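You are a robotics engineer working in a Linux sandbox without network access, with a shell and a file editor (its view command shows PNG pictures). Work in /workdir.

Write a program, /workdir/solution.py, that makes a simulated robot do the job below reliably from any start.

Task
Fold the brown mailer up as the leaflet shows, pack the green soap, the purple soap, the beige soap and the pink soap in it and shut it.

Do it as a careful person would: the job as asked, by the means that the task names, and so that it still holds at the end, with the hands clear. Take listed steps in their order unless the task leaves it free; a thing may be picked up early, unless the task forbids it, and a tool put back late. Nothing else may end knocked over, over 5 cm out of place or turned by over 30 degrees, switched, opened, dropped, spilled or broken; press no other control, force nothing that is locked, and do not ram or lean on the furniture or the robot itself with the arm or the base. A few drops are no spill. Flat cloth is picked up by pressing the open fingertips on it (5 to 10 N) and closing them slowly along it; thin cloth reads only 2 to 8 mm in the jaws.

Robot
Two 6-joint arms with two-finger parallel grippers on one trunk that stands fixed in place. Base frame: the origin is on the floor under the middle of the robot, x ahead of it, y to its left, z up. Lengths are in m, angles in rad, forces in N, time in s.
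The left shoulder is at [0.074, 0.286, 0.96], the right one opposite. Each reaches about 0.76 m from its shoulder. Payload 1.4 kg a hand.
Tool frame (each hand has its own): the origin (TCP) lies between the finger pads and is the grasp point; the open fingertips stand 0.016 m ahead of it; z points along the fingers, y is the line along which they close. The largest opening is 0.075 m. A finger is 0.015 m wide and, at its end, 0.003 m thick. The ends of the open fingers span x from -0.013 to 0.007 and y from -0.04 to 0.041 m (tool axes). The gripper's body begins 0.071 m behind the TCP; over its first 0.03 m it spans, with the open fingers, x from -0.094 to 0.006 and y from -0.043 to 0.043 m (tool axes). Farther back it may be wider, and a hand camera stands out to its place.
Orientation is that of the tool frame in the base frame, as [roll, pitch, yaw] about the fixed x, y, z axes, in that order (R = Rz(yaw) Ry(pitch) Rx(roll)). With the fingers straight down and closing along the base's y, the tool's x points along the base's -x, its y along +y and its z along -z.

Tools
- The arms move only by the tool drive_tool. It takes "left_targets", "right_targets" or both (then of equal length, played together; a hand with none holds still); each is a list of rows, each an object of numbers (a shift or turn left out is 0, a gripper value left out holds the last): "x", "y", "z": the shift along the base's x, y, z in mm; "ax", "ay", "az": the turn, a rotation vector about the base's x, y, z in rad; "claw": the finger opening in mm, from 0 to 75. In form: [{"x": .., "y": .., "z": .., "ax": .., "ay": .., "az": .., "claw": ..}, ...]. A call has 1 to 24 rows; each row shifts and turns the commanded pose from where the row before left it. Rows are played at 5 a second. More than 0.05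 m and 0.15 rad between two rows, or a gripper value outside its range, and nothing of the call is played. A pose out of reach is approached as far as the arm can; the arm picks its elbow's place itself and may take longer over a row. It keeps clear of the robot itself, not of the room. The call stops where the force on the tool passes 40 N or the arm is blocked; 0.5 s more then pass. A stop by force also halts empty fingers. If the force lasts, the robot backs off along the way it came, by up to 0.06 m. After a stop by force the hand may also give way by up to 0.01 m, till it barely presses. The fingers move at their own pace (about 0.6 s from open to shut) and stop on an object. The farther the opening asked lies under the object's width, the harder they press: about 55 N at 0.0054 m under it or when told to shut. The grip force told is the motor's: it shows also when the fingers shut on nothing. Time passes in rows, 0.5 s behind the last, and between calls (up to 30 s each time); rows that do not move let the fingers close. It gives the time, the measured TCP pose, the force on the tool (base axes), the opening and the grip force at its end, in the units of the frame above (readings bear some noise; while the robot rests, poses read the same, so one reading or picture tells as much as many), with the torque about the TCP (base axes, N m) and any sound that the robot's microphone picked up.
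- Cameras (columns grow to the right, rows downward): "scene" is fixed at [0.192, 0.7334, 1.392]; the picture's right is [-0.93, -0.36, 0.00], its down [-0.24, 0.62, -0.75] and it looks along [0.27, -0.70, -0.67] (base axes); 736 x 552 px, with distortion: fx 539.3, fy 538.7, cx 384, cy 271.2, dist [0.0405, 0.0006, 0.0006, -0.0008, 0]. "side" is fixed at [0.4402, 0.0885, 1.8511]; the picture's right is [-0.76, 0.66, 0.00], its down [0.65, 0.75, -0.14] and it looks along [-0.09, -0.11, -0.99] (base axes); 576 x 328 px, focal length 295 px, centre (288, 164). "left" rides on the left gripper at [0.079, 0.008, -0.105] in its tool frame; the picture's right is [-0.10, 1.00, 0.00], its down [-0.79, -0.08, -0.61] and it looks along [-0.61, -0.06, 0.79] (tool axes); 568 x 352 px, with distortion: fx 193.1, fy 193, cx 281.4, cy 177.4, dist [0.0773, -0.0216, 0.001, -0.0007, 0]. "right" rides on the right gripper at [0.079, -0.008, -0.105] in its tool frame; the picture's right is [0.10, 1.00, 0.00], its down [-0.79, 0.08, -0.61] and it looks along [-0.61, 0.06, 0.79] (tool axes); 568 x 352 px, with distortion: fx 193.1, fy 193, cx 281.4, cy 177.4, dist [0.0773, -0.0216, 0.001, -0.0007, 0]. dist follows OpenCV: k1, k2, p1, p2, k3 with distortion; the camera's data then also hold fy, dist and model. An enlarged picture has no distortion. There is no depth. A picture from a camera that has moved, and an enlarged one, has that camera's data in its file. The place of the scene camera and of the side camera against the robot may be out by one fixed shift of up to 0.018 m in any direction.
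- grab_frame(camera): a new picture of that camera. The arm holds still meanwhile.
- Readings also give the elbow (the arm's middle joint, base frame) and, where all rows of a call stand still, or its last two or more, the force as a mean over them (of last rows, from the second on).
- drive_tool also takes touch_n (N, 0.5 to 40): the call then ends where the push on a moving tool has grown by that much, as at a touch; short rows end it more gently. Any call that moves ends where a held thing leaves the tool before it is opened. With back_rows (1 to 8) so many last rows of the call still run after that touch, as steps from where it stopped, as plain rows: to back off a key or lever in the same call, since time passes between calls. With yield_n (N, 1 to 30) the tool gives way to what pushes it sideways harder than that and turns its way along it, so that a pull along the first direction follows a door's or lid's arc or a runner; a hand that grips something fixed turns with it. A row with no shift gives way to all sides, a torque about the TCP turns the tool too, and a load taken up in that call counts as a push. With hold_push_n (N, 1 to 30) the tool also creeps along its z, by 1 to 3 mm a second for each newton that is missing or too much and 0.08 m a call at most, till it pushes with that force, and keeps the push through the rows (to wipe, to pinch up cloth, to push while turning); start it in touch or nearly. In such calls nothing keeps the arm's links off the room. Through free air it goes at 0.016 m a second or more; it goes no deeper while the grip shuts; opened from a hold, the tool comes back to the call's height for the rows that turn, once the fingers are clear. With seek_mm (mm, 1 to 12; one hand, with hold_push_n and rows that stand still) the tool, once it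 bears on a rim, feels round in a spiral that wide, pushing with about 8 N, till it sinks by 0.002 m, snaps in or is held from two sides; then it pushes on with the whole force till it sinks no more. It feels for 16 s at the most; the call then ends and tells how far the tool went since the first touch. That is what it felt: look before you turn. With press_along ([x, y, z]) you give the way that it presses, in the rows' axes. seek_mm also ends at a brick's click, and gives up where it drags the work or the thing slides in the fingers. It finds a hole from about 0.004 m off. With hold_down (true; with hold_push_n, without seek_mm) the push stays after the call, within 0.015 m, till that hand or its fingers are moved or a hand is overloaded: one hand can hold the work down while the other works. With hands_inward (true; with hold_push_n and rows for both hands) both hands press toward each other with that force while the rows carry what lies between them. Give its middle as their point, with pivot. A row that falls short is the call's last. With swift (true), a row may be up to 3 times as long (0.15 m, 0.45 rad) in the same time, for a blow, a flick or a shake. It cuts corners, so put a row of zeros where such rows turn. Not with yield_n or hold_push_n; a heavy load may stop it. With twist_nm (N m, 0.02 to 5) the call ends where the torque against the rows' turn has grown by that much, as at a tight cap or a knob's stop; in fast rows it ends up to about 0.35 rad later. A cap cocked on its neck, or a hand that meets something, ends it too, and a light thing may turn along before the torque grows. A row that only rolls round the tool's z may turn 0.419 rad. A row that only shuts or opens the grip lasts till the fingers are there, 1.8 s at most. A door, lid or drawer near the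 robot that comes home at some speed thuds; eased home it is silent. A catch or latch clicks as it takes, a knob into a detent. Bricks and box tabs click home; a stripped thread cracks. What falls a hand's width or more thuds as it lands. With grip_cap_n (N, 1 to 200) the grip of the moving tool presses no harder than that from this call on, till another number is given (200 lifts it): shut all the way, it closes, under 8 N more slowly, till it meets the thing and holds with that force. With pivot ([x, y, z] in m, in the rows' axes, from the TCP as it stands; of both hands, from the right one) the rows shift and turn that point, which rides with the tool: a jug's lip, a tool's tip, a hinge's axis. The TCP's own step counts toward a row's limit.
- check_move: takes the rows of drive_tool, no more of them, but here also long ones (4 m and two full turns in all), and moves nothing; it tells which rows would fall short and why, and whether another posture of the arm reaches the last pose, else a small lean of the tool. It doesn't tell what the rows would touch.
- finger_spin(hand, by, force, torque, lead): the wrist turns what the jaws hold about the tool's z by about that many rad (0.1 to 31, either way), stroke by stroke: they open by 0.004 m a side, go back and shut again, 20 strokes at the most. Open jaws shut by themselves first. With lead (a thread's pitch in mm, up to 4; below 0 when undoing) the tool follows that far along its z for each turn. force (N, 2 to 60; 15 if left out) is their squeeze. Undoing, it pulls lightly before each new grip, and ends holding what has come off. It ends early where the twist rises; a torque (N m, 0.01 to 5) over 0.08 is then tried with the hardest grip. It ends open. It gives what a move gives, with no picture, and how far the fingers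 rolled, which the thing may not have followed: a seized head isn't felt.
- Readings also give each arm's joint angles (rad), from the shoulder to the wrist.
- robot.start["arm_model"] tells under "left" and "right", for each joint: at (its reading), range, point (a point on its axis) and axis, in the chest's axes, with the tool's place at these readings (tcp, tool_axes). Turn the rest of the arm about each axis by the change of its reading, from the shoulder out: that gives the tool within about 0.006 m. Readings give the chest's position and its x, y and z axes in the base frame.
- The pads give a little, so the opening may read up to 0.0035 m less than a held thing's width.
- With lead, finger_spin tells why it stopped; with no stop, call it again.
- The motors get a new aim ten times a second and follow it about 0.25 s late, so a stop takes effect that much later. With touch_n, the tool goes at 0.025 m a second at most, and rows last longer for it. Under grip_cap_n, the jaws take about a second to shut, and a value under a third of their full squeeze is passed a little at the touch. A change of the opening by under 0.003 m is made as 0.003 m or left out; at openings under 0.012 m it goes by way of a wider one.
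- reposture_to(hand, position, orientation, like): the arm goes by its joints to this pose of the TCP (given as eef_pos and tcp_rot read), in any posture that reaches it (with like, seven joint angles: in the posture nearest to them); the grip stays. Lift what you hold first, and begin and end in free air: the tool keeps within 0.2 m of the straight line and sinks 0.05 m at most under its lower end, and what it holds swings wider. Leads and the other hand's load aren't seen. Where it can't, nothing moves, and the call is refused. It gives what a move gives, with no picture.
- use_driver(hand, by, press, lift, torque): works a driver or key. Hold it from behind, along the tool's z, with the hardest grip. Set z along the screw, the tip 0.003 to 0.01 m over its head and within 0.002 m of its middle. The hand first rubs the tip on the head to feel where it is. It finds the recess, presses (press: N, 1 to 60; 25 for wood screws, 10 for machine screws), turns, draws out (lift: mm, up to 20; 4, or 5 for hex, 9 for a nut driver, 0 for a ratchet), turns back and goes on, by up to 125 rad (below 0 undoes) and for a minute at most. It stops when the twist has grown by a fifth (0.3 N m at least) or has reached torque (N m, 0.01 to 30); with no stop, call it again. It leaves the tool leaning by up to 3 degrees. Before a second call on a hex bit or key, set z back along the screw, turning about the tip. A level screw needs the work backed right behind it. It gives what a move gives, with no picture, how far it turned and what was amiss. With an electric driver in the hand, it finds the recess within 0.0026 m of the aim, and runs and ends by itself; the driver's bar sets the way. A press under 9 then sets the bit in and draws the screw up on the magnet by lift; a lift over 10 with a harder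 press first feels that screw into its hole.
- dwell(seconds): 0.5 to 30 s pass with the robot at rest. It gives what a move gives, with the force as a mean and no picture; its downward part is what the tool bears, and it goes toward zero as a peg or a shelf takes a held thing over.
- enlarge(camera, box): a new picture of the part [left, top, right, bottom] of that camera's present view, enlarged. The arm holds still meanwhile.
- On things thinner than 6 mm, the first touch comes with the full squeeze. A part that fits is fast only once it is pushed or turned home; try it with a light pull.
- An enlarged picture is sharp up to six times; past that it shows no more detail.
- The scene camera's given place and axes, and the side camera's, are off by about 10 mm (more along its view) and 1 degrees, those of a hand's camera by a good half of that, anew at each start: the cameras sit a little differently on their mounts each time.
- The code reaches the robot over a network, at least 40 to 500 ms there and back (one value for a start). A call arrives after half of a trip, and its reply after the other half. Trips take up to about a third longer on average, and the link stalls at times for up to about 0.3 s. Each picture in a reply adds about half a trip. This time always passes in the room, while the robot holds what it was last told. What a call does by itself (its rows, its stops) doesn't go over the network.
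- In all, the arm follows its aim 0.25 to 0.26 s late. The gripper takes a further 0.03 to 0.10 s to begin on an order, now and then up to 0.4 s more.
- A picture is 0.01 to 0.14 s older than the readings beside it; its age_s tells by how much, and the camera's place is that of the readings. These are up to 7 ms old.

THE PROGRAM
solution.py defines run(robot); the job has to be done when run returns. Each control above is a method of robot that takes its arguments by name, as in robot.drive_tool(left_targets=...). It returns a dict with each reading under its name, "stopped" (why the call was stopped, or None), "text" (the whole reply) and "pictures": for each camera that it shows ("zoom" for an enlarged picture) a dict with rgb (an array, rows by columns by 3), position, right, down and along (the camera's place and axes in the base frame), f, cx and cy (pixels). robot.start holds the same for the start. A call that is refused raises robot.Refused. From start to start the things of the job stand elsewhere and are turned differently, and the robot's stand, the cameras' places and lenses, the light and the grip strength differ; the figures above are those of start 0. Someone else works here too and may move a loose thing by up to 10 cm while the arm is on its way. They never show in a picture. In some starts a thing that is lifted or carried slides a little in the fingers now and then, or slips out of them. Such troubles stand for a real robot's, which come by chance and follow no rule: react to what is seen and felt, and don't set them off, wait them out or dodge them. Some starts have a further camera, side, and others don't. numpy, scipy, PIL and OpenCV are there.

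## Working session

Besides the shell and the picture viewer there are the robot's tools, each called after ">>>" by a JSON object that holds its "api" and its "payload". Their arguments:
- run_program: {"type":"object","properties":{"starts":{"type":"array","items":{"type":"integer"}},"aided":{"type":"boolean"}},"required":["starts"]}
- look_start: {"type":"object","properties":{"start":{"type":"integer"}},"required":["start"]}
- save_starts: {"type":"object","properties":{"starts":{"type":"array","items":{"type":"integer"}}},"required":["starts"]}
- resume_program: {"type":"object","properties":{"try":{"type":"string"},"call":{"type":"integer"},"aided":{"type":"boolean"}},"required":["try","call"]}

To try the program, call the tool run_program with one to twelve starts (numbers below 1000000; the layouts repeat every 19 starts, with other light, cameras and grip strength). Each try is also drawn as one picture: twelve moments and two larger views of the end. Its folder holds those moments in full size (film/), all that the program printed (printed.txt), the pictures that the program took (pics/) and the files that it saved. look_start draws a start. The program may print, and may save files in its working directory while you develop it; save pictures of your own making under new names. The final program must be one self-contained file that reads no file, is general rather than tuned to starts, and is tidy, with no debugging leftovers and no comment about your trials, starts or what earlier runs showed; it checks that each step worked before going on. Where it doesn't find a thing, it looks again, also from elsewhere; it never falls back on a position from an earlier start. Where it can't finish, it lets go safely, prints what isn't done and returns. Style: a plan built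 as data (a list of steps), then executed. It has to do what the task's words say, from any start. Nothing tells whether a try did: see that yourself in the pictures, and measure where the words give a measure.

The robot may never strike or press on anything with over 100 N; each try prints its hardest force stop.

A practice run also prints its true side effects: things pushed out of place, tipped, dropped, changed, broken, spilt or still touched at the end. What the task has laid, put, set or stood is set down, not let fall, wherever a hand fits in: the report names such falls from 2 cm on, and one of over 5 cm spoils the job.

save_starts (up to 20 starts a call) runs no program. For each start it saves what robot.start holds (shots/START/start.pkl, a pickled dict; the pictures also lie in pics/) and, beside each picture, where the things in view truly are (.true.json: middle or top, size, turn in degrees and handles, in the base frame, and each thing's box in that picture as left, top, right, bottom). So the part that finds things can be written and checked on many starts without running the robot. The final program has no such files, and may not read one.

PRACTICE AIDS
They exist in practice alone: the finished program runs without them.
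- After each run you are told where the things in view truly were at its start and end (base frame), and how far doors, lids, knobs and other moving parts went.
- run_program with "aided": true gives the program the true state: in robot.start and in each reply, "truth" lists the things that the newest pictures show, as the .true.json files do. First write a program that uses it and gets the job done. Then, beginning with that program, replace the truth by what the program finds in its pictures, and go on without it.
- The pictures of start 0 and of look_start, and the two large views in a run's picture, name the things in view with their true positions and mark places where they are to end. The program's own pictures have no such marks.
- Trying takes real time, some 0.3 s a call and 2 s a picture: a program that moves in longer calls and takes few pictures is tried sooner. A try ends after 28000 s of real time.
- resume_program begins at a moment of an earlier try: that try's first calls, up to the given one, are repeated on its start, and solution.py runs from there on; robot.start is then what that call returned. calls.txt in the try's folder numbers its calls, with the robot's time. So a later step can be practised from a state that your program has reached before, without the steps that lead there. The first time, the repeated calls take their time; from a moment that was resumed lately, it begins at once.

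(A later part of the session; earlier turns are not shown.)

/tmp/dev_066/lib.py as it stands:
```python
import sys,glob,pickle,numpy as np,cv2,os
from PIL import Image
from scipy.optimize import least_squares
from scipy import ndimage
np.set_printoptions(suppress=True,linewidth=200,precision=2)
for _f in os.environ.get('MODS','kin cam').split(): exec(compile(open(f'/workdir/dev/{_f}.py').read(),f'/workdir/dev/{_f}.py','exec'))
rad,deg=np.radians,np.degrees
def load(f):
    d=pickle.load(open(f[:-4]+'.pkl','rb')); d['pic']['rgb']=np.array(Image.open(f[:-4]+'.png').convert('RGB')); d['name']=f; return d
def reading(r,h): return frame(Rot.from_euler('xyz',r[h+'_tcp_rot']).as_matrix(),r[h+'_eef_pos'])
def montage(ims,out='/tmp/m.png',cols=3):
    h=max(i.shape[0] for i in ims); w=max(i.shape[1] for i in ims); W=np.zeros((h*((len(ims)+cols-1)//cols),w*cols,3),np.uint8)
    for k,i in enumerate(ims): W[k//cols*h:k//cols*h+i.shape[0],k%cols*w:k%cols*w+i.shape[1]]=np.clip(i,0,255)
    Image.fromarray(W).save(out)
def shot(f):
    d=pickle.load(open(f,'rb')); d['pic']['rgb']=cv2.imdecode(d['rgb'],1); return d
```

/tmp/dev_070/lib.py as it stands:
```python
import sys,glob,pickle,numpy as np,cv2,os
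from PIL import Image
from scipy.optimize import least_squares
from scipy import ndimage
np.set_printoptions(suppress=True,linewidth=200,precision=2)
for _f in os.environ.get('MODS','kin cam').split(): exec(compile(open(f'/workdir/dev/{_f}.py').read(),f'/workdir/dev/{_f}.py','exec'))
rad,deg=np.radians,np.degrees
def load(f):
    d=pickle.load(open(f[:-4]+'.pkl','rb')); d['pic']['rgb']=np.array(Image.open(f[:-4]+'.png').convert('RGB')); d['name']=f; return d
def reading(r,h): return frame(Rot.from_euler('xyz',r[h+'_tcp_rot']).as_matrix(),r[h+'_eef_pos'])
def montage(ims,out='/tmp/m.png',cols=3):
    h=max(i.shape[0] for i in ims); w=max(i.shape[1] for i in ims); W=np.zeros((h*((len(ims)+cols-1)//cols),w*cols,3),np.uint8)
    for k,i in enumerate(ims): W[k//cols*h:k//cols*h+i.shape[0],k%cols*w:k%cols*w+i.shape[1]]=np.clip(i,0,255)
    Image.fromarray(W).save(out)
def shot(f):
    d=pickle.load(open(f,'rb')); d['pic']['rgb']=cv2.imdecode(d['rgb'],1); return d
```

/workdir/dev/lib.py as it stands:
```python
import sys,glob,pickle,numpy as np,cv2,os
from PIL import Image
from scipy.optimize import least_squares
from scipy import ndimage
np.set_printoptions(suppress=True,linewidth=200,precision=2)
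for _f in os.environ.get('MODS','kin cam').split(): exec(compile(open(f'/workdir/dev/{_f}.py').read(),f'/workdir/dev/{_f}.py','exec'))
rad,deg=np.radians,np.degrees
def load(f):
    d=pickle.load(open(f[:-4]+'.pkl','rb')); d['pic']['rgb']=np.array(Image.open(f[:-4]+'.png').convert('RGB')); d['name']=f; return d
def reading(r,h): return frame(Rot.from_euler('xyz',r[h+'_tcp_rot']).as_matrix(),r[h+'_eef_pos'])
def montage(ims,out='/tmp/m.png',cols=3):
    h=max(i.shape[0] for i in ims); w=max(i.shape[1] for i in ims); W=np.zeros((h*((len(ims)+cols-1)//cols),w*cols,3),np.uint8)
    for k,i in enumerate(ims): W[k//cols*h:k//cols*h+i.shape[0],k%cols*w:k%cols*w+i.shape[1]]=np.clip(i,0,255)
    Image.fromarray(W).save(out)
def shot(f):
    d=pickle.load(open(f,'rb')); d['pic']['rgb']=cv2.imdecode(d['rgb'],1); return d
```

```bash
cd /workdir; cat > dev/step.sh <<'E'
#!/bin/bash
# step.sh run_start step [notes]
f=/workdir/runs/${1%_*}_start${1#*_}/log.txt
awk -v k=$2 '/^==/{p=($2==k)} p' $f | { [ -n "$3" ] && cat || grep -v " : "; } | sed 's/  */ /g; s/\[ /[/g; s/ real[0-9]* cpu[0-9]*.*//' | cut -c1-190
E
chmod +x dev/step.sh; dev/step.sh 072_2 9; dev/step.sh 072_2 11;  dev/step.sh 072_10 9; dev/step.sh 072_0 9 | head -42
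```

```text
== 9 s14 c475 t785
 c475 carry at[402 62 -84] r s3.0 z[-1 0 -10] x[10 0 -1] 
 c478 look r 0.89 d0.5 bw=41(40)
 c486 . carried miss[-2. -1.6 0.2] tip[34.4 -18.9 28.8] w2.0 g60 F[0 1 -6] bw=41(37) M(441,61,0,-83,0)
 c494 survey 0.82 d0.3
 c497 survey 0.81 d3.0 bw=37 row=43(36)
 c497 roll at[438 60 -84] r s2.9 z[0 6 -8] x[0 -8 -6] | hold l s1.4 z[1 0 -10] x[-1 -10 0]
 c500 look l 0.92 d2.3
 c512 . twisted tip[-88.5 31.3 24.3] w1.5 g60 F[-2 -7 2] bw=92(90) rbe=82(86) M(445,63,0,-85,0)
 c514 survey 0.95 d3.2
 c516 look r 0.43 d0.2
 c521 . roll tip[70.5 -15.4 11.5] w22.3 g10 F[-2 2 -13] rbe=82(90) rfe=72(90) row=45(90) rwtT=42(96) riw=49(65) lbe=82(83) M(445,68,0,-85,0)
 c524 . squeezed tip[82.2 -12.7 12.7] w7.0 g47 F[2 0 5] rwtT=42(72) riw=49(108)
 c527 . eased tip[86. -17.5 3.5] w12.5 g2 F[6 -1 -7] rwtT=42(81) riw=49(99) M(445,64,0,-84,0)
 c530 . squeezed tip[87.7 -15.4 6. ] w7.1 g43 F[1 0 7]
 c533 . eased tip[91. -17.2 3.7] w12.7 g3 F[8 0 -10] lbe=82(80) M(445,60,0,-84,0)
 c536 . squeezed tip[92.5 -14.9 6.4] w7.1 g47 F[0 -1 6]
 c539 . eased tip[98.5 -18. 2.1] w12.9 g4 F[10 0 -14] M(445,54,0,-83,0)
 c542 . squeezed tip[95.2 -16.4 7.4] w7.1 g49 F[0 -1 9]
 c545 . eased tip[108.6 -21.2 1.9] w13.2 g5 F[13 0 -14] lbe=82(76) M(442,44,0,-82,0)
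 c555 survey 0.91 d16.0 bw=87 lid=-5(-0) rbe=90(90) rfe=89(89) row=90(90) rwtT=83(83) riw=96(96) M(439,49,0,-86,0)
== 9 s15 c555 t918
 c555 roll at[438 47 -86] r s3.0 z[0 4 -9] x[0 -9 -4] | hold l s2.6 z[7 1 -7] x[-7 1 -7]
 c558 look l 0.47 d0.1 lbe=81(80)
 c566 look r 0.96 d0.7 lbe=78(80)
 c570 . roll tip[81.8 -19.3 27.5] w22.4 g0 F[-2 2 -6]
 !! c571 heard: click, click
 c573 . squeezed tip[82.9 -19.4 26.9] w7.3 g46 F[0 1 -5]
 c576 . eased tip[87.6 -20.1 26.8] w12.7 g2 F[7 -2 2] rwtT=83(86)
 c586 survey 0.95 d11.0 lid=-2(-0) rwtT=87(86) riw=101(95) M(449,45,0,-84,0)
== 11 s17 c638 t1048
 c638 roll at[442 40 -85] l s2.9 z[0 6 -8] x[0 -8 -6] | hold r s1.7 z[-7 0 -7] x[7 0 -7]
 c641 look r 0.69 d0.1
 c649 look l 0.65 d0.3 low=48(41)
 !! c653 stopped: stopped in row 2 (left hand): the held thing left the tool; the commanded pose is now the measured one
 [('l', array([417.9, 117. , 746.8]), [-0.3, -1.2, 0.9]), ('r', array([391.8, 7.1, 773.2]), [0.4, -1.9, 2.6])]
 !! c654 stopped: stopped (left hand): the held thing left the tool; the commanded pose is now the measured one
 [('l', array([418.2, 117.3, 746.9]), [-0.4, -0.6, 0.5]), ('r', array([391.9, 6.8, 773.5]), [0.0, -0.2, 0.1])]
 c658 . roll tip[-77.5 -18.9 5.2] w22.0 g0 F[1 0 -8] low=48(89) lwtT=42(82) liw=49(84)
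 c661 . squeezed tip[-83.4 -18.4 4.2] w7.0 g47 F[-2 -1 10] lwtT=42(76) liw=49(105)
 c664 . eased tip[-86.4 -19. 4. ] w12.3 g2 F[-4 0 -10] lwtT=42(79) liw=49(101)
 c667 . squeezed tip[-85. -18.4 3.7] w7.1 g46 F[-2 -3 16]
 c670 . eased tip[-87.3 -18.8 4.6] w12.5 g2 F[-6 1 -14]
 c673 . squeezed tip[-84.9 -19.7 3.5] w7.1 g45 F[-2 -1 11]
 c676 . eased tip[-89.9 -20.9 3.4] w12.5 g3 F[-8 0 -14]
 c679 . squeezed tip[-85.4 -20.2 3.2] w7.1 g44 F[0 -1 8]
 c682 . eased tip[-90.6 -19.9 4.6] w12.7 g3 F[-10 0 -16] lwtT=42(82)
 c692 survey 0.96 d5.7 lbe=89 lfe=89 low=91 lwtT=83(83) liw=96 M(440,46,0,-84,0)
== 11 s18 c692 t1131
 c692 roll at[438 44 -84] l s2.7 z[0 6 -8] x[0 -8 -6] | hold r s1.9 z[-7 0 -7] x[7 0 -7]
 c695 look r 0.76 d2.9 lwtT=87
 c703 look l 0.93 d1.8 lwtT=87(83)
 c707 . roll tip[-80.7 12. 30.9] w22.4 g0 F[1 4 -7]
 !! c708 heard: click, click
 c710 . squeezed tip[-82.5 12.2 30.5] w7.1 g49 F[0 3 -5]
 c713 . eased tip[-87.9 9.9 28.6] w12.7 g3 F[-7 -4 2] lwtT=87(86)
 c723 survey 0.84 d1.0 lwtT=84(86)
 c726 survey 0.92 d1.1
== 9 s12 c464 t764
 c464 carry at[350 89 -92] r s3.0 z[-1 0 -10] x[10 0 -1] 
 c468 look r 0.83 d2.5 bw=44(44) rfe=73(83)
 c475 . carried miss[-0.4 -1.5 -0.8] tip[61.8 11. 28. ] w1.9 g58 F[-1 1 -1] bw=44(41) M(411,89,0,-83,0)
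 c483 survey 0.94 d3.9 fw=88 bw=41
 c483 roll at[408 88 -83] r s2.9 z[0 6 -8] x[0 -8 -6] | hold l s1.5 z[1 1 -10] x[-1 -10 -1]
 c486 look l 0.94 d0.5
 c497 . twisted tip[-88. 29.3 29.5] w1.6 g58 F[-2 -3 -4] bw=92(91) rbe=80(88) lbe=82(84)
 c499 survey 0.90 d4.3
 c501 look r 0.81 d5.5
 !! c505 stopped: stopped in row 4 (right hand): the held thing left the tool; the commanded pose is now the measured one
 [('l', array([428.8, 184.6, 772.6]), [-1.0, -1.1, 1.0]), ('r', array([408.6, 17.8, 757.9]), [0.0, 0.9, -0.8])]
 c510 . roll tip[72.4 -17.1 4.3] w22.1 g0 F[-1 0 -9] rfe=74(89) row=45(89) rwtT=42(85) riw=49(81) M(413,96,0,-85,0)
 c513 . squeezed tip[81.6 -15.8 5.7] w7.0 g47 F[2 0 9] rwtT=42(70) riw=49(110)
 c516 . eased tip[87. -16.6 4.4] w12.2 g1 F[4 0 -10] rwtT=42(73) riw=49(107) M(413,91,0,-84,0)
 c519 . squeezed tip[87.1 -14.7 6.8] w7.7 g6 F[2 0 8]
 c522 . eased tip[96.2 -15.8 4.8] w12.5 g2 F[6 -1 -12] rwtT=42(76) M(413,82,0,-83,0)
 c525 . squeezed tip[93.7 -18.1 7.2] w7.0 g58 F[0 -2 8]
 c528 . eased tip[105.1 -19.3 4. ] w12.8 g4 F[9 -1 -11] riw=49(103) lbe=83(80) M(411,75,0,-84,0)
 c531 . squeezed tip[100.6 -17.6 8.2] w7.0 g46 F[0 0 5]
 c534 . eased tip[109.4 -18.3 3.8] w13.1 g5 F[11 0 -17] rwtT=42(79) M(411,72,0,-83,0)
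 c544 survey 0.90 d16.6 fw=85(86) bw=88 lid=-7(-0) tf=3(-0) rbe=90(90) rfe=90(90) row=91(90) rwtT=84(80) riw=96(99) M(415,74,0,-86,0)
== 9 s13 c544 t901
 c544 roll at[412 73 -86] r s2.9 z[0 5 -9] x[0 -9 -5] | hold l s2.7 z[7 1 -7] x[-7 1 -7]
 c547 look l 0.48 d0.1
 c555 look r 0.90 d1.0 lbe=79(81)
 c559 . roll tip[78.8 -17.7 30.1] w22.4 g0 F[-1 2 -7]
 c562 . squeezed tip[83.8 -17.3 29.1] w7.4 g30 F[-1 1 -5] rwtT=84(82)
 c565 . eased tip[88.1 -17.2 28.6] w12.2 g3 F[7 -2 0]
 c568 . squeezed tip[84.9 -19.7 28.4] w7.7 g25 F[-3 3 -8] M(412,73,0,-86,0)
 !! c570 heard: click, click
 c571 . eased tip[92.9 -22.1 26.5] w12.2 g4 F[9 -2 -3] M(410,70,0,-87,0)
 c581 survey 0.92 d6.9 riw=96(97) M(415,67,0,-86,0)
== 9 s14 c482 t766
 c482 roll at[396 92 -94] r s2.4 z[0 6 -8] x[0 -8 -6] | hold l s1.5 z[2 1 -10] x[-1 -10 -1]
 c485 look l 0.89 d1.2 bw=40(39)
 c496 . twisted tip[-89.2 31.9 31.1] w1.5 g55 F[-3 -3 -2] bw=92(90) lbe=79(82)
 c498 survey 0.92 d4.3
 c500 look r 0.65 d0.3
 c505 . roll tip[67.4 -0.2 5.9] w22.3 g0 F[-1 1 -10] rbe=81(90) row=45(89) rwtT=42(89) riw=49(76) M(390,99,0,-97,0)
 c508 . squeezed tip[73.8 0.3 5.5] w7.2 g41 F[2 1 8] rwtT=42(72) riw=49(108)
 c511 . eased tip[80. 2.2 8.5] w12.4 g2 F[4 3 -15] M(389,96,0,-96,0)
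 c514 . squeezed tip[80. -0.2 7.7] w7.2 g41 F[2 0 6] M(388,93,1,-96,1)
 c517 . eased tip[90.8 -0.7 8.3] w12.6 g4 F[7 1 -16] rwtT=42(75) riw=49(105) M(386,89,0,-97,0)
 c520 . squeezed tip[85.6 -2. 6.9] w7.2 g40 F[1 1 7]
 c523 . eased tip[97.9 0.2 9.3] w12.6 g4 F[10 1 -17] lbe=80(78) M(384,83,0,-96,0)
 c526 . squeezed tip[91.7 -2.2 8.9] w7.0 g47 F[0 0 8]
 c532 . eased tip[94.9 -1.6 6.6] w12.1 g1 F[1 0 0] M(384,80,0,-95,0)
 c542 survey 0.91 d13.4 bw=85 rbe=90(90) rfe=89(90) row=90(90) rwtT=83(74) riw=96(105) M(390,82,0,-92,0)
== 9 s15 c542 t855
 c542 roll at[399 84 -91] r s2.9 z[0 6 -8] x[0 -8 -6] | hold l s2.6 z[7 1 -7] x[-7 1 -7]
 c545 look l 0.68 d0.0
 c553 look r 0.95 d1.8 lbe=76(76)
 c557 . roll tip[79.2 -0.9 31.1] w22.0 g0 F[-1 3 -7]
 c560 . squeezed tip[83.6 -0.3 29.7] w7.3 g43 F[0 1 -2]
 c563 . eased tip[91.7 -1.9 27. ] w12.9 g3 F[7 -1 -2] M(387,79,0,-92,0)
 c566 . squeezed tip[88.3 -5.1 26.1] w7.2 g44 F[-2 2 -7]
 c569 . eased tip[93.9 -3.3 25.8] w13.0 g4 F[9 -1 -4] rwtT=83(77) M(385,76,0,-93,0)
 c572 . squeezed tip[90.3 -7.3 20.1] w7.2 g44 F[-2 1 -5]
 c575 . eased tip[101.9 -12. 7.4] w13.0 g4 F[11 0 -10] M(380,71,0,-95,0)
 c578 . squeezed tip[93.4 -12.1 7.3] w7.2 g43 F[-1 -3 9]
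 c581 . eased tip[101.8 -11.5 9. ] w13.1 g6 F[12 0 -19]
 c591 survey 0.94 d16.0 M(380,74,0,-94,0)
== 9 s16 c591 t925
 c591 roll at[389 77 -93] r s2.2 z[0 7 -7] x[0 -7 -7] | hold l s1.9 z[7 1 -7] x[-7 1 -7]
 c594 look l 0.74 d1.6 rwtT=90(76)
 c602 look r 0.88 d1.2
 c606 . roll tip[82. 10.8 30.1] w21.7 g0 F[-1 4 -6]
 c609 . squeezed tip[83.4 11.5 29.3] w7.3 g42 F[0 2 -2]
 c612 . eased tip[90.6 10.3 27.8] w12.9 g3 F[6 -1 -2]
 c615 . squeezed tip[87. 9. 27.] w7.2 g43 F[-2 4 -7]
 c618 . eased tip[98.4 5.2 23.4] w13.0 g4 F[9 -1 -5] M(375,66,0,-95,0)
 c621 . squeezed tip[92.3 3.5 21.4] w7.2 g45 F[-2 3 -5]
 c624 . eased tip[104.1 -0.1 9.5] w13.0 g4 F[11 0 -10] M(371,62,0,-96,0)
 c627 . squeezed tip[95.4 -0.6 8.8] w7.2 g42 F[-1 -3 6] M(373,64,3,-95,2)
```

```bash
cd /workdir; dev/step.sh 072_13 9 | head -24; echo; dev/step.sh 072_5 9 | head -22 | grep -v eased; echo; dev/step.sh 072_10 10 1 | head -48; grep -n -i "tab" dev/blank.py | grep -v TABLE
```

```text
== 9 s14 c533 t956
 c533 carry at[437 154 -103] r s3.0 z[-2 2 -10] x[10 0 -2] 
 c536 look r 0.88 d1.4 rfe=72(78)
 c547 . carried miss[0.7 0. -0.7] tip[71.8 -39.5 27.6] w2.0 g55 F[2 -2 2] M(447,152,0,-84,0)
 c554 survey 0.91 d5.9 bw=36
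 c554 roll at[438 151 -84] r s1.7 z[0 4 -9] x[0 -9 -4] | hold l s1.5 z[1 0 -10] x[-1 -10 0]
 c557 look l 0.88 d1.2
 c568 . twisted tip[-87.2 33.9 31.9] w1.6 g55 F[-3 -16 9] bw=92(92) lbe=82(84) M(451,156,0,-86,0)
 c570 survey 0.97 d4.2
 c572 look r 0.70 d3.3
 c577 . roll tip[72.5 -16.8 23.6] w22.6 g7 F[-2 2 -14] rbe=84(90) rfe=71(90) row=45(90) rwtT=42(29) riw=49(124) M(448,159,0,-86,0)
 c580 . squeezed tip[80.6 -16.3 20.4] w8.2 g13 F[0 -2 4] rwtT=42(52)
 c583 . eased tip[95.8 -17.4 8.4] w12.5 g2 F[6 -1 -4] rwtT=42(56) M(450,149,0,-84,0)
 c586 . squeezed tip[91.8 -22.3 10.8] w6.6 g46 F[0 -3 7] M(447,148,1,-86,0)
 c589 . eased tip[100.1 -24.5 2.5] w12.5 g4 F[9 0 -10] lbe=83(81) M(447,143,0,-85,0)
 c592 . squeezed tip[97.2 -26.5 8.1] w6.6 g55 F[0 -3 8]
 c595 . eased tip[105.5 -26.3 2.4] w12.9 g4 F[11 -1 -11] rwtT=42(59) riw=49(120) M(446,138,0,-85,0)
 c598 . squeezed tip[102.4 -27.5 8.7] w7.0 g45 F[-1 -2 7]
 c601 . eased tip[110.6 -28.1 0.8] w13.3 g6 F[13 -1 -13] M(445,134,0,-85,0)
 c611 survey 0.87 d20.6 fw=82 bw=48 rbe=86(84) rfe=90(81) row=89(51) rwtT=83(32) riw=96(70) lbe=80(80) M(438,142,0,-87,0)
== 9 s15 c611 t1092
 c611 roll at[431 139 -87] r s2.9 z[0 5 -9] x[0 -9 -5] | hold l s1.6 z[1 2 -10] x[-1 -10 -2]
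 c614 look l 0.66 d0.5
 c626 . twisted tip[-88.1 29.9 32.5] w1.6 g56 F[-3 -13 4] bw=92(91) M(441,140,0,-87,0)

== 9 s12 c458 t922
 c458 carry at[428 110 -87] r s3.0 z[-1 1 -10] x[10 0 -1] 
 c461 look r 0.93 d1.8 rfe=73(81)
 c469 . carried miss[2.4 -2.5 -1.5] tip[73.5 -33.1 27.3] w2.0 g50 F[-1 1 -1] bw=39(36) M(430,108,0,-67,0)
 c477 survey 0.87 d2.1
 c477 roll at[432 109 -67] r s2.9 z[0 6 -8] x[0 -8 -6] | hold l s1.6 z[0 0 -10] x[0 -10 0]
 c480 look l 0.78 d1.1
 c491 . twisted tip[-83.8 28.4 31. ] w1.7 g50 F[0 1 -10] bw=92(91) rbe=85(88)
 c493 survey 0.87 d4.9
 c495 look r 0.78 d1.9
 c500 . roll tip[69.4 -24.5 3.8] w23.8 g9 F[-1 2 -12] rfe=74(90) row=45(90) rwtT=42(89) riw=49(74) lbe=88(90) M(424,113,0,-71,0)
 c503 . squeezed tip[79.2 -19.3 5.8] w7.3 g39 F[3 -1 8] rwtT=42(70) riw=49(110) M(427,113,1,-69,0)
 c509 . squeezed tip[82.6 -18.7 5.8] w7.3 g37 F[2 -3 11] lbe=88(88) M(427,110,1,-69,1)
 c515 . squeezed tip[88.2 -18.1 7.3] w7.3 g24 F[-1 -3 10]
 c521 . squeezed tip[93.7 -19.1 8.3] w7.3 g35 F[-1 -2 9]
 c533 survey 0.98 d17.1 bw=84 rfe=89(90) row=91(90) rwtT=84(76) riw=96(103) M(427,93,0,-67,0)
== 9 s13 c533 t1081
 c533 roll at[427 93 -67] r s2.7 z[0 7 -7] x[0 -7 -7] | hold l s2.7 z[6 1 -8] x[-8 1 -6]

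== 10 s14 c581 t961
 c581 bend at[413 66 -86] l s3.2 z[5 2 -8] x[6 -7 2] | hold r s2.8 z[-5 0 -9] x[9 0 -5]
 c583 look r 0.76 d1.9 fw=90(87)
 c591 look l 0.94 d3.1
 c601 . set miss[0.8 0.6 -1.4] tip[-193.2 -43.5 9.1] w0.0 g43 F[0 -1 0] fw=90(90) low=0(6) lwtT=0(3) M(410,63,0,-87,0)
 c602 : miss[-6. 2.8 -1.7] lead[0. 0. 0.]
 c603 : miss[-3.9 2.6 -1.2] lead[3.6 -1.7 0. ]
 c604 : miss[0.2 2.5 -0.7] lead[5.9 -3.2 0. ]
 c605 : miss[0.9 3. -0.8] lead[5.8 -4.7 0. ]
 c606 : miss[2.6 0.5 -0.7] lead[5.2 -6.5 0. ]
 c607 : miss[0.8 -1.8 -2.5] lead[3.6 -6.8 0. ]
 c608 : miss[2.5 -10.5 -2.4] lead[3.1 -5.8 0. ]
 c609 : miss[2.2 1.2 -0.1] lead[1.6 0.5 0. ]
 c610 : miss[2.1 2.8 0.2] lead[0.3 -0.2 0. ]
 c611 : miss[2. -0.6 0.6] lead[-1. -1.8 -0.1]
 c612 : miss[1. -1.3 -0.1] lead[-2.2 -1.4 -0.5]
 c613 : miss[0.3 -1.4 0.1] lead[-2.8 -0.7 -0.4]
 c614 : miss[0.9 0.5 1.1] lead[-3. 0.2 -0.5]
 c615 : miss[0. 1.3 0.7] lead[-3.5 -0.2 -1.1]
 c616 : miss[0.1 -0. -0.7] lead[-3.6 -1. -1.5]
 c617 : miss[-0.7 -0.1 -0.4] lead[-3.6 -0.9 -1.1]
 c618 . bent holder[-2.3 -5.9 -0. ] tip[-91.2 -47.3 96. ] w0.0 g43 F[-2 -1 1] low=44(0) lwtT=0(18)
 c620 : miss[-0.1 0.1 0. ] lead[-3.2 -0.9 -0.9]
 c621 : miss[-0.1 -0.6 -0.9] lead[-3.2 -1. -0.9]
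 c622 : miss[-1.6 0. -0.1] lead[-3.1 -0.6 -0.3]
 c623 : miss[-1.9 -0.3 -1.7] lead[-2.1 -0.6 -0.3]
 c632 survey 0.92 d7.4 low=10
== 10 s15 c632 t1036
 c632 bend at[410 62 -87] l s3.1 z[5 5 -7] x[7 -7 0] | hold r s2.7 z[-7 0 -7] x[7 0 -7]
 c635 look r 0.86 d1.7
 c642 look l 0.66 d0.2 low=10(0) M(415,62,1,-88,0)
 c647 . set miss[0.2 -0.3 -0.7] tip[-192.4 -9. 4.1] w0.0 g36 F[2 2 -3] liw=0(3)
 c648 : miss[-0.6 0.7 -3.4] lead[0. 0. 0.]
 c649 : miss[0. 0.4 -2.2] lead[0.4 -0.4 0. ]
 c650 : miss[0.7 -1.1 -2. ] lead[0.4 -0.7 0. ]
 c651 : miss[-0.8 1.1 -1.8] lead[-0. 0. 0.]
 c652 : miss[-0.7 0.7 -1.8] lead[0.4 -0.6 0. ]
 c653 : miss[-0.1 0.3 -1.9] lead[0.8 -1.1 0. ]
 c654 : miss[-1.2 0.1 -2.1] lead[0.9 -1.2 0. ]
 c655 : miss[-0.7 -0.2 -3.2] lead[1.6 -1.3 0. ]
 c656 : miss[3.5 1. 1. ] lead[2. -1.2 0. ]
 c657 : miss[2.6 -0.8 0.5] lead[-0.1 -1.8 -0.6]
 c658 : miss[2.1 -0.9 1. ] lead[-1.7 -1.3 -0.9]
 c659 : miss[1.9 -0.5 -0.2] lead[-2.9 -0.8 -1.5]
 c660 : miss[1. 0.3 1.2] lead[-4. -0.5 -1.3]
 c661 : miss[-0.5 -1.4 -1.7] lead[-4.6 -0.6 -2. ]
 c662 : miss[-0.3 -2.7 -1.1] lead[-4.3 0.2 -1. ]
 c663 : miss[0.5 0.5 0.4] lead[-4.1 1.8 -0.3]
19:    The base has a crease against the table, about which it rises when the lid outweighs it."""
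```

```bash
cd /workdir; sed -n 1,62p dev/blank.py | grep -n -A22 "def drawing\|PANELS\|outline\b" | head -50; dev/step.sh 072_13 8 | tail -4; python3 - <<'E'
import sys; sys.path.insert(0,'/workdir/dev')
from lib import *
ims=[]
for r,c in (('13',572),('13',577),('13',580),('10',501),('10',510),('10',513)):
    d=pickle.load(open(glob.glob(f'/workdir/runs/072_start{r}/c{c:04d}_*.pkl')[0],'rb')); im=cv2.imdecode(d['rgb'],1); cv2.putText(im,f'{r} {c}',(4,14),0,0.5,(255,255,0)); ims.append(im)
montage(ims,cols=3)
E
```

```text
13:    """A panel's outline from its half at x > 0."""
14-    return half + [(-x, y) for x, y in half[::-1]]
15-
16-
17-def cut_panels():
18:    """The flat blank in mm, x to its right, y to its lid: name -> (parent, crease point, outward way, outline).
19-    The base has a crease against the table, about which it rises when the lid outweighs it."""
20-    arc = np.linspace(0, np.pi / 2, 6)
21-    notch = [(11 * np.cos(a), -108.3 + 11 * np.sin(a)) for a in arc[:-1]]
22-    corner = [(49.8 + 23 * np.cos(a), 241.6 + 23 * np.sin(a)) for a in arc]
23-    panels = {
24-        "base": (None, (0, 56.2), (0, -1), mirrored([(87.1, -56.2), (87.1, 56.2)])),
25-        "front wall": ("base", (0, -56.2), (0, -1), mirrored([(84, -56.2), (84, -108.3)] + notch)),
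26-        "back wall": ("base", (0, 56.2), (0, 1), mirrored([(84, 56.2), (84, 108.3)])),
27-        "lid": ("back wall", (0, 108.3), (0, 1), mirrored([(76.8, 108.3), (76.8, 217.6)])),
28-        "tuck flap": ("lid", (0, 217.6), (0, 1), mirrored([(72.8, 217.6)] + corner)),
29-    }
30-    ear = [(84, 58.8), (132, 58.8), (136, 62.8), (136, 90.8), (112, 104.8), (84, 106.3)]
31-    wing = [(76.8, 110.8), (84, 112.3), (91, 115.7), (98, 122.1), (105.8, 131.5), (113.7, 144.4), (120.7, 157.3),
32-            (120.7, 196.8), (76.8, 212.1)]
33-    inner = [(145.5, 53.6), (195.3, 50.5), (195.3, 40.5), (197.7, 38.5), (197.7, 21), (195.3, 19)]
34-    for side, s in SIDES.items():
35-        def add(name, parent, half, both=False, end=1):
36-            points = half + [(x, -y) for x, y in half[::-1]] if both else half
37-            panels[f"{side} {name}"] = (parent, (s * half[0][0], 0), (s, 0), [(s * x, end * y) for x, y in points])
38-        for end, e in ENDS.items():
39-            add(f"{end} ear", f"{end} wall", ear, end=e)
40-        add("outer wall", "base", [(87.1, 57), (139.5, 57)], True)
--
61:        self.outline = [np.array([[x, y, 0] for x, y in p[3]]) * MM for p in panels.values()]
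62-        slots = [np.array([[s * x, e * y, 0] for x, y in SLOT]) * MM for s in (1, -1) for e in (1, -1)]
 c492 look r 0.90 d1.3
 c503 . set miss[-0.7 -0.1 0.2] tip[190.9 -46.3 10.6] w0.0 g43 F[1 0 2] row=0(8) rwtT=-0(4) riw=0(4)
 c520 . bent holder[-3.7 2. -0. ] tip[92.7 -48. 99.5] w0.0 g42 F[3 0 2] rfe=72(87) row=44(82) rwtT=-0(7) riw=0(6)
 c533 survey 0.93 d5.0 fw=78 row=44(43) rwtT=0(1) riw=0(1)
```

View /tmp/m.png

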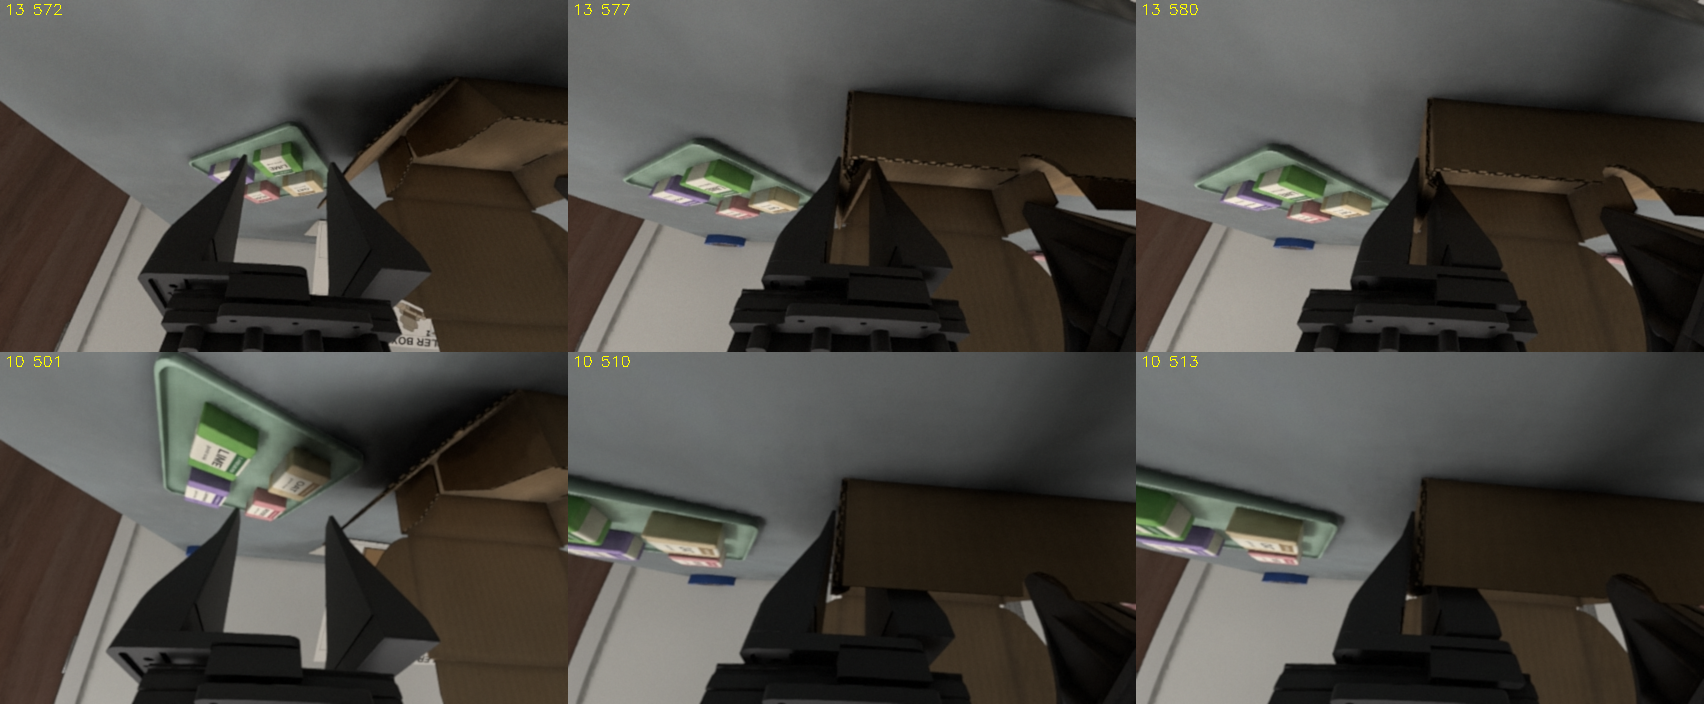

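```bash
cd /workdir; dev/step.sh 072_1 8 | grep -v look | head -32; dev/step.sh 072_1 9 | head -22; echo; dev/step.sh 072_2 18; dev/step.sh 072_2 19 | head -24
```

```text
== 8 s11 c347 t574
 c347 bend at[395 121 -53] r s1.6 z[-4 4 -8] x[-4 -9 -2] | hold l s2.9 z[2 0 -10] x[-10 0 -2]
 c367 . set miss[2.5 -0.6 -0.8] tip[194.6 -8.2 11.8] w0.0 g40 F[0 1 0] row=0(5) rwtT=0(3) M(400,126,0,-52,0)
 c384 . bent holder[-3.6 1.2 -0. ] tip[91.4 -11.2 97.9] w0.0 g39 F[1 -2 1] rfe=76(86) row=44(58) rwtT=0(47) riw=0(10)
 c398 survey 0.89 d2.8 rfe=76(78) row=33(22) rwtT=0(25) riw=0(1)
== 8 s12 c398 t649
 c398 carry at[393 125 -53] l s3.0 z[1 0 -10] x[-10 0 -1] 
 c409 . carried miss[1.4 0.5 0.1] tip[41.2 -71. 28.4] w2.2 g51 F[1 -1 -3] bw=40(37) row=33(18) M(420,89,0,-81,0)
 c417 survey 0.92 d3.5 bw=37 row=33(22)
 c417 bend at[412 88 -82] r s3.9 z[-8 3 -5] x[-4 -9 0] | hold l s2.9 z[0 0 -10] x[-10 0 0]
 c434 . set miss[-1.7 0.5 0.3] tip[174.5 -46.2 45.4] w0.0 g40 F[2 -2 1]
 c447 . bent holder[0.4 -0. -0. ] tip[94.9 -44.3 99.5] w0.0 g40 F[1 0 -1] row=44(28)
 c461 survey 0.93 d1.4 row=28(22) rwtT=0(22)
== 8 s13 c461 t755
 c461 bend at[413 88 -82] r s3.7 z[-6 6 -5] x[-5 -8 -3] | hold l s2.9 z[4 0 -9] x[-9 0 -4]
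 c478 . set miss[-3.3 0.6 -0.3] tip[179.4 -48. 36.4] w0.0 g40 F[-1 2 -1]
 c492 . bent holder[-0.2 -0.1 -0. ] tip[93.8 -50.6 90.7] w0.0 g39 F[2 -1 0] rfe=76(87) row=44(69) rwtT=0(37) riw=0(5)
 c506 survey 0.93 d2.2 rfe=76(78) row=31(23) rwtT=0(25) riw=0(1)
== 8 s14 c506 t824
 c506 bend at[413 86 -82] r s3.7 z[-5 5 -7] x[-8 -5 3] | hold l s2.7 z[7 0 -7] x[-7 0 -7]
 c523 . set miss[-0.7 1.2 -1.5] tip[181.8 -44.2 37.5] w0.0 g39 F[-1 1 0]
 c537 . bent holder[0.6 -0.6 0. ] tip[98.6 -41.3 97.2] w0.0 g39 F[-4 3 -4] rfe=76(86) row=44(53) rwtT=0(48) riw=0(10)
 c551 survey 0.93 d2.1 rfe=76(78) row=30(23) rwtT=0(24) riw=0(1) lfe=74(76) M(420,85,0,-82,0)
== 8 s15 c551 t890
 c551 bend at[413 84 -82] r s3.5 z[-7 3 -7] x[-4 -9 0] | hold l s2.6 z[5 0 -9] x[-9 0 -5]
 c569 . set miss[0.1 -0.4 -0.7] tip[180.3 -44.7 38.1] w0.0 g39 F[3 -2 3]
 c583 . bent holder[-0.7 0.3 -0. ] tip[92.2 -43.8 99.3] w0.0 g39 F[2 -1 1] rfe=76(87) row=44(67) rwtT=0(37) riw=0(5)
 c597 survey 0.91 d4.0 rfe=77(79) row=42(34) rwtT=0(26) riw=0(1) M(424,83,0,-82,0)
== 9 s16 c597 t957
 c597 carry at[417 82 -82] l s3.0 z[1 1 -10] x[-10 0 -1] 
 c600 look l 0.86 d1.0
 c607 . carried miss[-0.9 3.3 -1. ] tip[-68. -13.4 27.6] w2.0 g51 F[-1 1 -7] row=42(27) M(462,126,0,-82,0)
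 c615 survey 0.86 d0.7 row=38(27)
 c615 roll at[456 125 -82] r s2.9 z[0 6 -8] x[0 -8 -6] | hold l s1.3 z[1 0 -10] x[-1 -10 0]
 c617 look l 0.86 d1.5
 c629 . twisted tip[-87. 34.7 32.7] w1.5 g51 F[-2 -7 1] bw=92(92) lbe=81(85) M(466,129,0,-85,0)
 c631 survey 0.79 d0.3
 c633 survey 0.95 d9.2 row=17
 c635 look r 0.52 d0.0
 !! c638 stopped: stopped in row 5 (right hand): the force on the tool passed its limit at 40 N (the readings are from after the
 [('l', array([478.7, 216. , 774.6]), [-0.2, 0.5, 0.6]), ('r', array([437.7, 58.2, 747.3]), [-1.0, -0.5, 0.7])]
rolling the right wall in: stopped in row 5 (right hand): the force on the tool passed its limit at 40 N (the readings are from after the stop); the commanded pose is now the measured one
 c651 survey 0.58 d0.0 row=45 rwtT=42(25) riw=49(1) lbe=82(80) M(462,155,0,-93,0)
 c654 survey 0.85 d32.1 fw=80(80) bw=46 row=22 rwtT=-10(25) riw=42(1)
== 9 s17 c654 t1070
 c654 carry at[455 153 -93] l s2.9 z[1 2 -10] x[-10 0 -1] 
 c658 look l 0.91 d0.8 row=22(20)
 c668 . carried miss[-1.1 -1.3 -0.2] tip[11.2 -75.6 28.1] w2.0 g51 F[2 -3 2] bw=46(43) M(460,113,1,-72,0)
 c676 survey 0.88 d1.4
 c676 roll at[454 112 -73] r s2.6 z[0 7 -7] x[0 -7 -7] | hold l s1.6 z[1 1 -10] x[-1 -10 -2]

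== 18 s27 c966 t1580
 c966 twist at[418 56 -83] l s2.8 z[4 1 -9] x[-9 0 -4] 
 c969 look l 0.96 d0.9
 c981 . twisted tip[-40.4 47.9 175.2] w1.5 g60 F[0 3 -10] tf=23(53)
 c992 survey 0.91 d2.1 tf=25(24)
== 19 s28 c992 t1627
 c992 carry at[419 56 -83] r s2.7 z[-2 0 -10] x[10 0 -2] 
 c996 look r 0.82 d2.5
 c1004 . carried miss[2.2 0.3 0. ] tip[-14.2 -74.6 28.6] w2.0 g60 F[-2 0 -5] M(424,75,0,-34,0)
 c1012 survey 0.90 d1.0 lwg=86(87) M(425,78,0,-34,0)
 c1012 skid at[424 78 -35] l s4.0 z[1 7 -7] x[1 7 7] 
 c1016 look l 0.92 d1.5
 c1024 . set miss[2. 0.7 8.4] tip[4.3 34. 162.3] w0.0 g46 F[3 3 -10] lid=-1(13) tf=24(77) M(429,79,0,-34,0)
 c1030 survey 0.92 d3.4 lid=3(2) tf=44(43)
== 19 s29 c1030 t1716
 c1030 skid at[426 79 -35] l s3.7 z[2 7 -7] x[2 7 7] 
 c1034 look l 0.89 d4.3
 c1043 . set miss[2.2 -2.8 0.7] tip[9. 23.7 151.5] w0.0 g46 F[-1 2 -5] lid=3(29) tf=44(59) M(442,87,0,-34,0)
 c1049 survey 0.94 d18.4 lid=16(14) tf=43(43)
== 19 s30 c1049 t1764
 c1049 skid at[441 86 -34] l s3.4 z[3 7 -7] x[3 6 7] 
 c1053 look l 0.93 d1.8
 c1063 . set miss[-1. 0.5 -3.3] tip[7.3 4.2 133.8] w0.0 g42 F[-1 0 1] lid=16(44) M(456,102,0,-31,0)
 c1069 survey 0.93 d23.9 lid=25(23)
== 19 s31 c1069 t1812
 c1069 skid at[454 101 -32] l s3.6 z[1 7 -7] x[1 7 7] 
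 c1073 look l 0.95 d2.3
 c1082 . set miss[0.4 1.5 -2.2] tip[2.6 -5.3 122.7] w0.0 g46 F[-1 3 -1] lid=25(51) tf=42(50) M(475,128,0,-28,0)
 c1088 survey 0.90 d36.5 lid=30(28) tf=41(43) rwg=88
```

```bash
cd /workdir; ls -d runs/06[4-6]*; tail -32 runs/066_start11/log.txt | sed 's/  */ /g' | cut -c1-170; grep -i -o "heard[^;]*\|click[a-z ]*" runs/066_start11/calls.txt | sort | uniq -c | head
```

```text
runs/064_start11
runs/065_start11
runs/066_start11tail: cannot open 'runs/066_start11/log.txt' for reading: No such file or directory
```

```bash
cd /workdir; tail -32 runs/066_start11/printed.txt | sed 's/  */ /g' | cut -c1-170; tail -12 runs/065_start11/printed.txt | sed 's/  */ /g' | cut -c1-150
```

```text
== 17 c833 t0 real0 cpu0 lowerlid
 c833 arrive l s3.5 z[ 1 7 -7] x[1 7 7]
 c837 look l 0.92 d1.5 fw=90 bw=90(90) lid=2(1) tf=67(68) rbe=90 rfe=90 row=90(90) rwtT=84(83) riw=96(96) rwg=90(90) lbe=90 lfe=90 low=90 lwtT=84(84) liw=96(96) lwg=91(91
 c842 probe skid miss[-0.5 -1.7 -0.6] tip[ 4.1 82.7 163.8] z[ 1. 7.2 -6.9] w0.0 g44 F[ 0.7 0.2 -13.3] tf=67(92)
 c844 probe skid miss[ -9.6 -17.8 -11.9] tip[ 4.7 28.3 144.6] z[ 1.1 6.6 -7.4] w0.0 g44 F[-0.5 3.6 -8.8] lid=2(32) tf=67(74)
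 c846 probe skid miss[ -8.3 -2.2 -24.7] tip[ -2.1 10.9 113.1] z[ 0.6 6.6 -7.5] w0.0 g44 F[-1.4 -1.5 1.5] lid=2(56) tf=67(68) M(426, 106, 741, -30, 0) est[420.9 81.1 -30.3
 c848 probe skid miss[ -4.7 1.3 -12.9] tip[-0.8 -7.4 96.2] z[ 0.7 6.9 -7.2] w0.0 g44 F[-1.3 -1.6 0.6] lid=2(67) M(427, 106, 741, -30, 0) est[420.9 81.1 -30.3]
 c850 probe skid miss[-1.2 -1.3 -8.8] tip[ 3.5 -20.8 65.3] z[ 0.9 7.1 -7. ] w0.0 g44 F[-0. -1. -2.1] lid=2(84) tf=67(63)
 c854 probe set miss[-1. 0.1 -3.2] tip[ 2.6 -19.4 70.6] z[ 1. 7.2 -6.8] w0.0 g44 F[-0.9 -0.6 1.4] lid=2(82)
 c860 survey 0.96 d28.2 lid=52(50) tf=61(63)
== 18 c860 t1416 real84 cpu2 tuck
 c860 arrive l s4.2 z[ 5 -2 -8] x[ 3 -9 4]
 c862 look l 0.87 d1.3
 c867 probe held tip[-1.2 64.3 40.3] z[ 5.4 -2.2 -8.1] w0.0 g44 F[ 1.4 -0.9 0.9]
 c867 arrive r s4.1 z[-1 7 -7] x[-10 -1 1]
 c869 look r 0.89 d3.9 M(426, 106, 741, -30, 0) est[432.9 105.6 -29.5]
 c874 probe miss[-1.7 1. -1.8] holder[ 0.2 -0.6 0. ] tip[ -0.1 -47.8 119.4] z[-0.9 7. -7. ] w34.4 g0 F[ 0.5 -2.2 0. ] tf=61(66) M(426, 105, 741, -30, 0) est[432.9 105.6 -
 c877 probe miss[0.5 1.4 0.8] holder[ 0.6 -0.7 0. ] tip[ 1.5 -37.1 109.8] z[-0.9 7.1 -7. ] w34.7 g0 F[-0.3 1.6 0.7] tf=61(94) M(427, 105, 741, -29, 0) est[432.9 105.6 -29
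 c879 probe miss[ 1. -0.5 1. ] holder[ 1.5 -0.7 0. ] tip[ 3.6 -27.9 103.4] z[-0.8 7.1 -7. ] w34.7 g0 F[-0.8 5.1 -4.5] tf=61(113) M(428, 104, 741, -29, 0) est[432.9 105.6 
 c883 probe miss[ 3.2 0.2 -0.9] holder[ 1.5 -0.7 0. ] tip[ 6. -31.1 88. ] z[-0.7 7.1 -7. ] w34.7 g0 F[-0.4 -3.4 2.9] lid=52(57) tf=61(116)
 c886 probe miss[ 1.5 -0.5 -1.2] holder[ 1.4 -0.6 0. ] tip[ 4.5 -36.3 70. ] z[-0.8 7.1 -7. ] w34.7 g1 F[-1.5 1. -1.4] lid=52(70) tf=61(112)
 c890 probe miss[-5.1 -5.8 -7.6] holder[ 0.7 -1.8 0. ] tip[ 1.2 -57.9 60.6] z[-0.9 6.9 -7.2] w43.7 g0 F[-0.1 -0.5 1.9] lid=52(77) tf=61(99) M(423, 97, 741, -28, 0) est[43
 c894 probe miss[-1.1 -2.6 -7.1] holder[ 0.4 -2.1 0. ] tip[ 2.8 -54.1 47.3] z[-0.9 6.9 -7.2] w49.8 g0 F[-0.2 -0.1 1.2] lid=52(88) tf=61(91)
 c896 probe miss[-3.6 -3.1 -2. ] holder[ 0.3 -2.2 0. ] tip[ 1. -57. 33.1] z[-1. 7. -7.1] w50.1 g3 F[ -1.5 3.1 -12. ] lid=52(92) tf=61(88) M(424, 100, 741, -28, 0) est[432
 c899 probe off tip[ 5.7 -52.5 93. ] z[-0.8 7. -7.1] w49.8 g0 F[ 0.5 -1.8 0.9] M(424, 101, 741, -28, 0) est[432.9 105.6 -29.5]
 c906 survey 0.98 d4.1 lid=92(92) tf=90(88)
== end c906 t1479 real179
 c855 probe [ 45. 111.] miss[ 3. -3.5 -6.3] holder[ 0.3 -1.3 0. ] tip[ 6.9 -38.9 96.3] z[ 0.2 7.4 -6.8] w0.0 g41 F[-0.5 1. -2.2] M(417, 80, 741, -30, 
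 c859 probe [ 58. 112.] miss[7.1 1.6 1.1] holder[ 0.2 -1.5 0. ] tip[ 7.4 -41.2 80.3] z[ 0.2 7.5 -6.6] w0.0 g42 F[ 0.8 -1.8 0.8]
 c863 probe [ 69. 110.] miss[0.7 2.9 1.8] holder[ 0.3 -1.5 0. ] tip[ 2.3 -48.3 61.7] z[ 0. 7.5 -6.6] w0.0 g42 F[-0.7 -0.5 -1.3]
 c866 probe off tip[ 1.6 -72.8 77.7] z[-0. 7.5 -6.7] w0.0 g42 F[-0.1 -4.8 3.2]
 c873 survey 0.97 d1.7 M(416, 78, 741, -30, 0) est[421.2 78.9 -30. ]
== 18 c873 t1401 real75 cpu3 presslid
 c873 arrive l s4.2 z[ 7 -3 -7] x[-4 -9 0]
 c875 look l 0.82 d1.0
 c879 probe down tip[-18.4 -29. 30.8] z[ 6.2 -2.5 -7.4] w0.0 g44 F[ 5.6 -3.4 -5.3] lid=1(1) M(374, -2, 741, -22, 0) est[420.9 78.9 -30.1]
 c881 probe pressed tip[-24.2 -29.5 26.1] z[ 6. -2.4 -7.6] w0.0 g44 F[ 1.7 -1.7 -4. ]
 c885 survey 0.97 d86.8 lid=4(1) tf=90(68) M(373, -6, 741, -21, 0) est[378.5 -5.6 -21.1]
== end c885 t1420 real104
```

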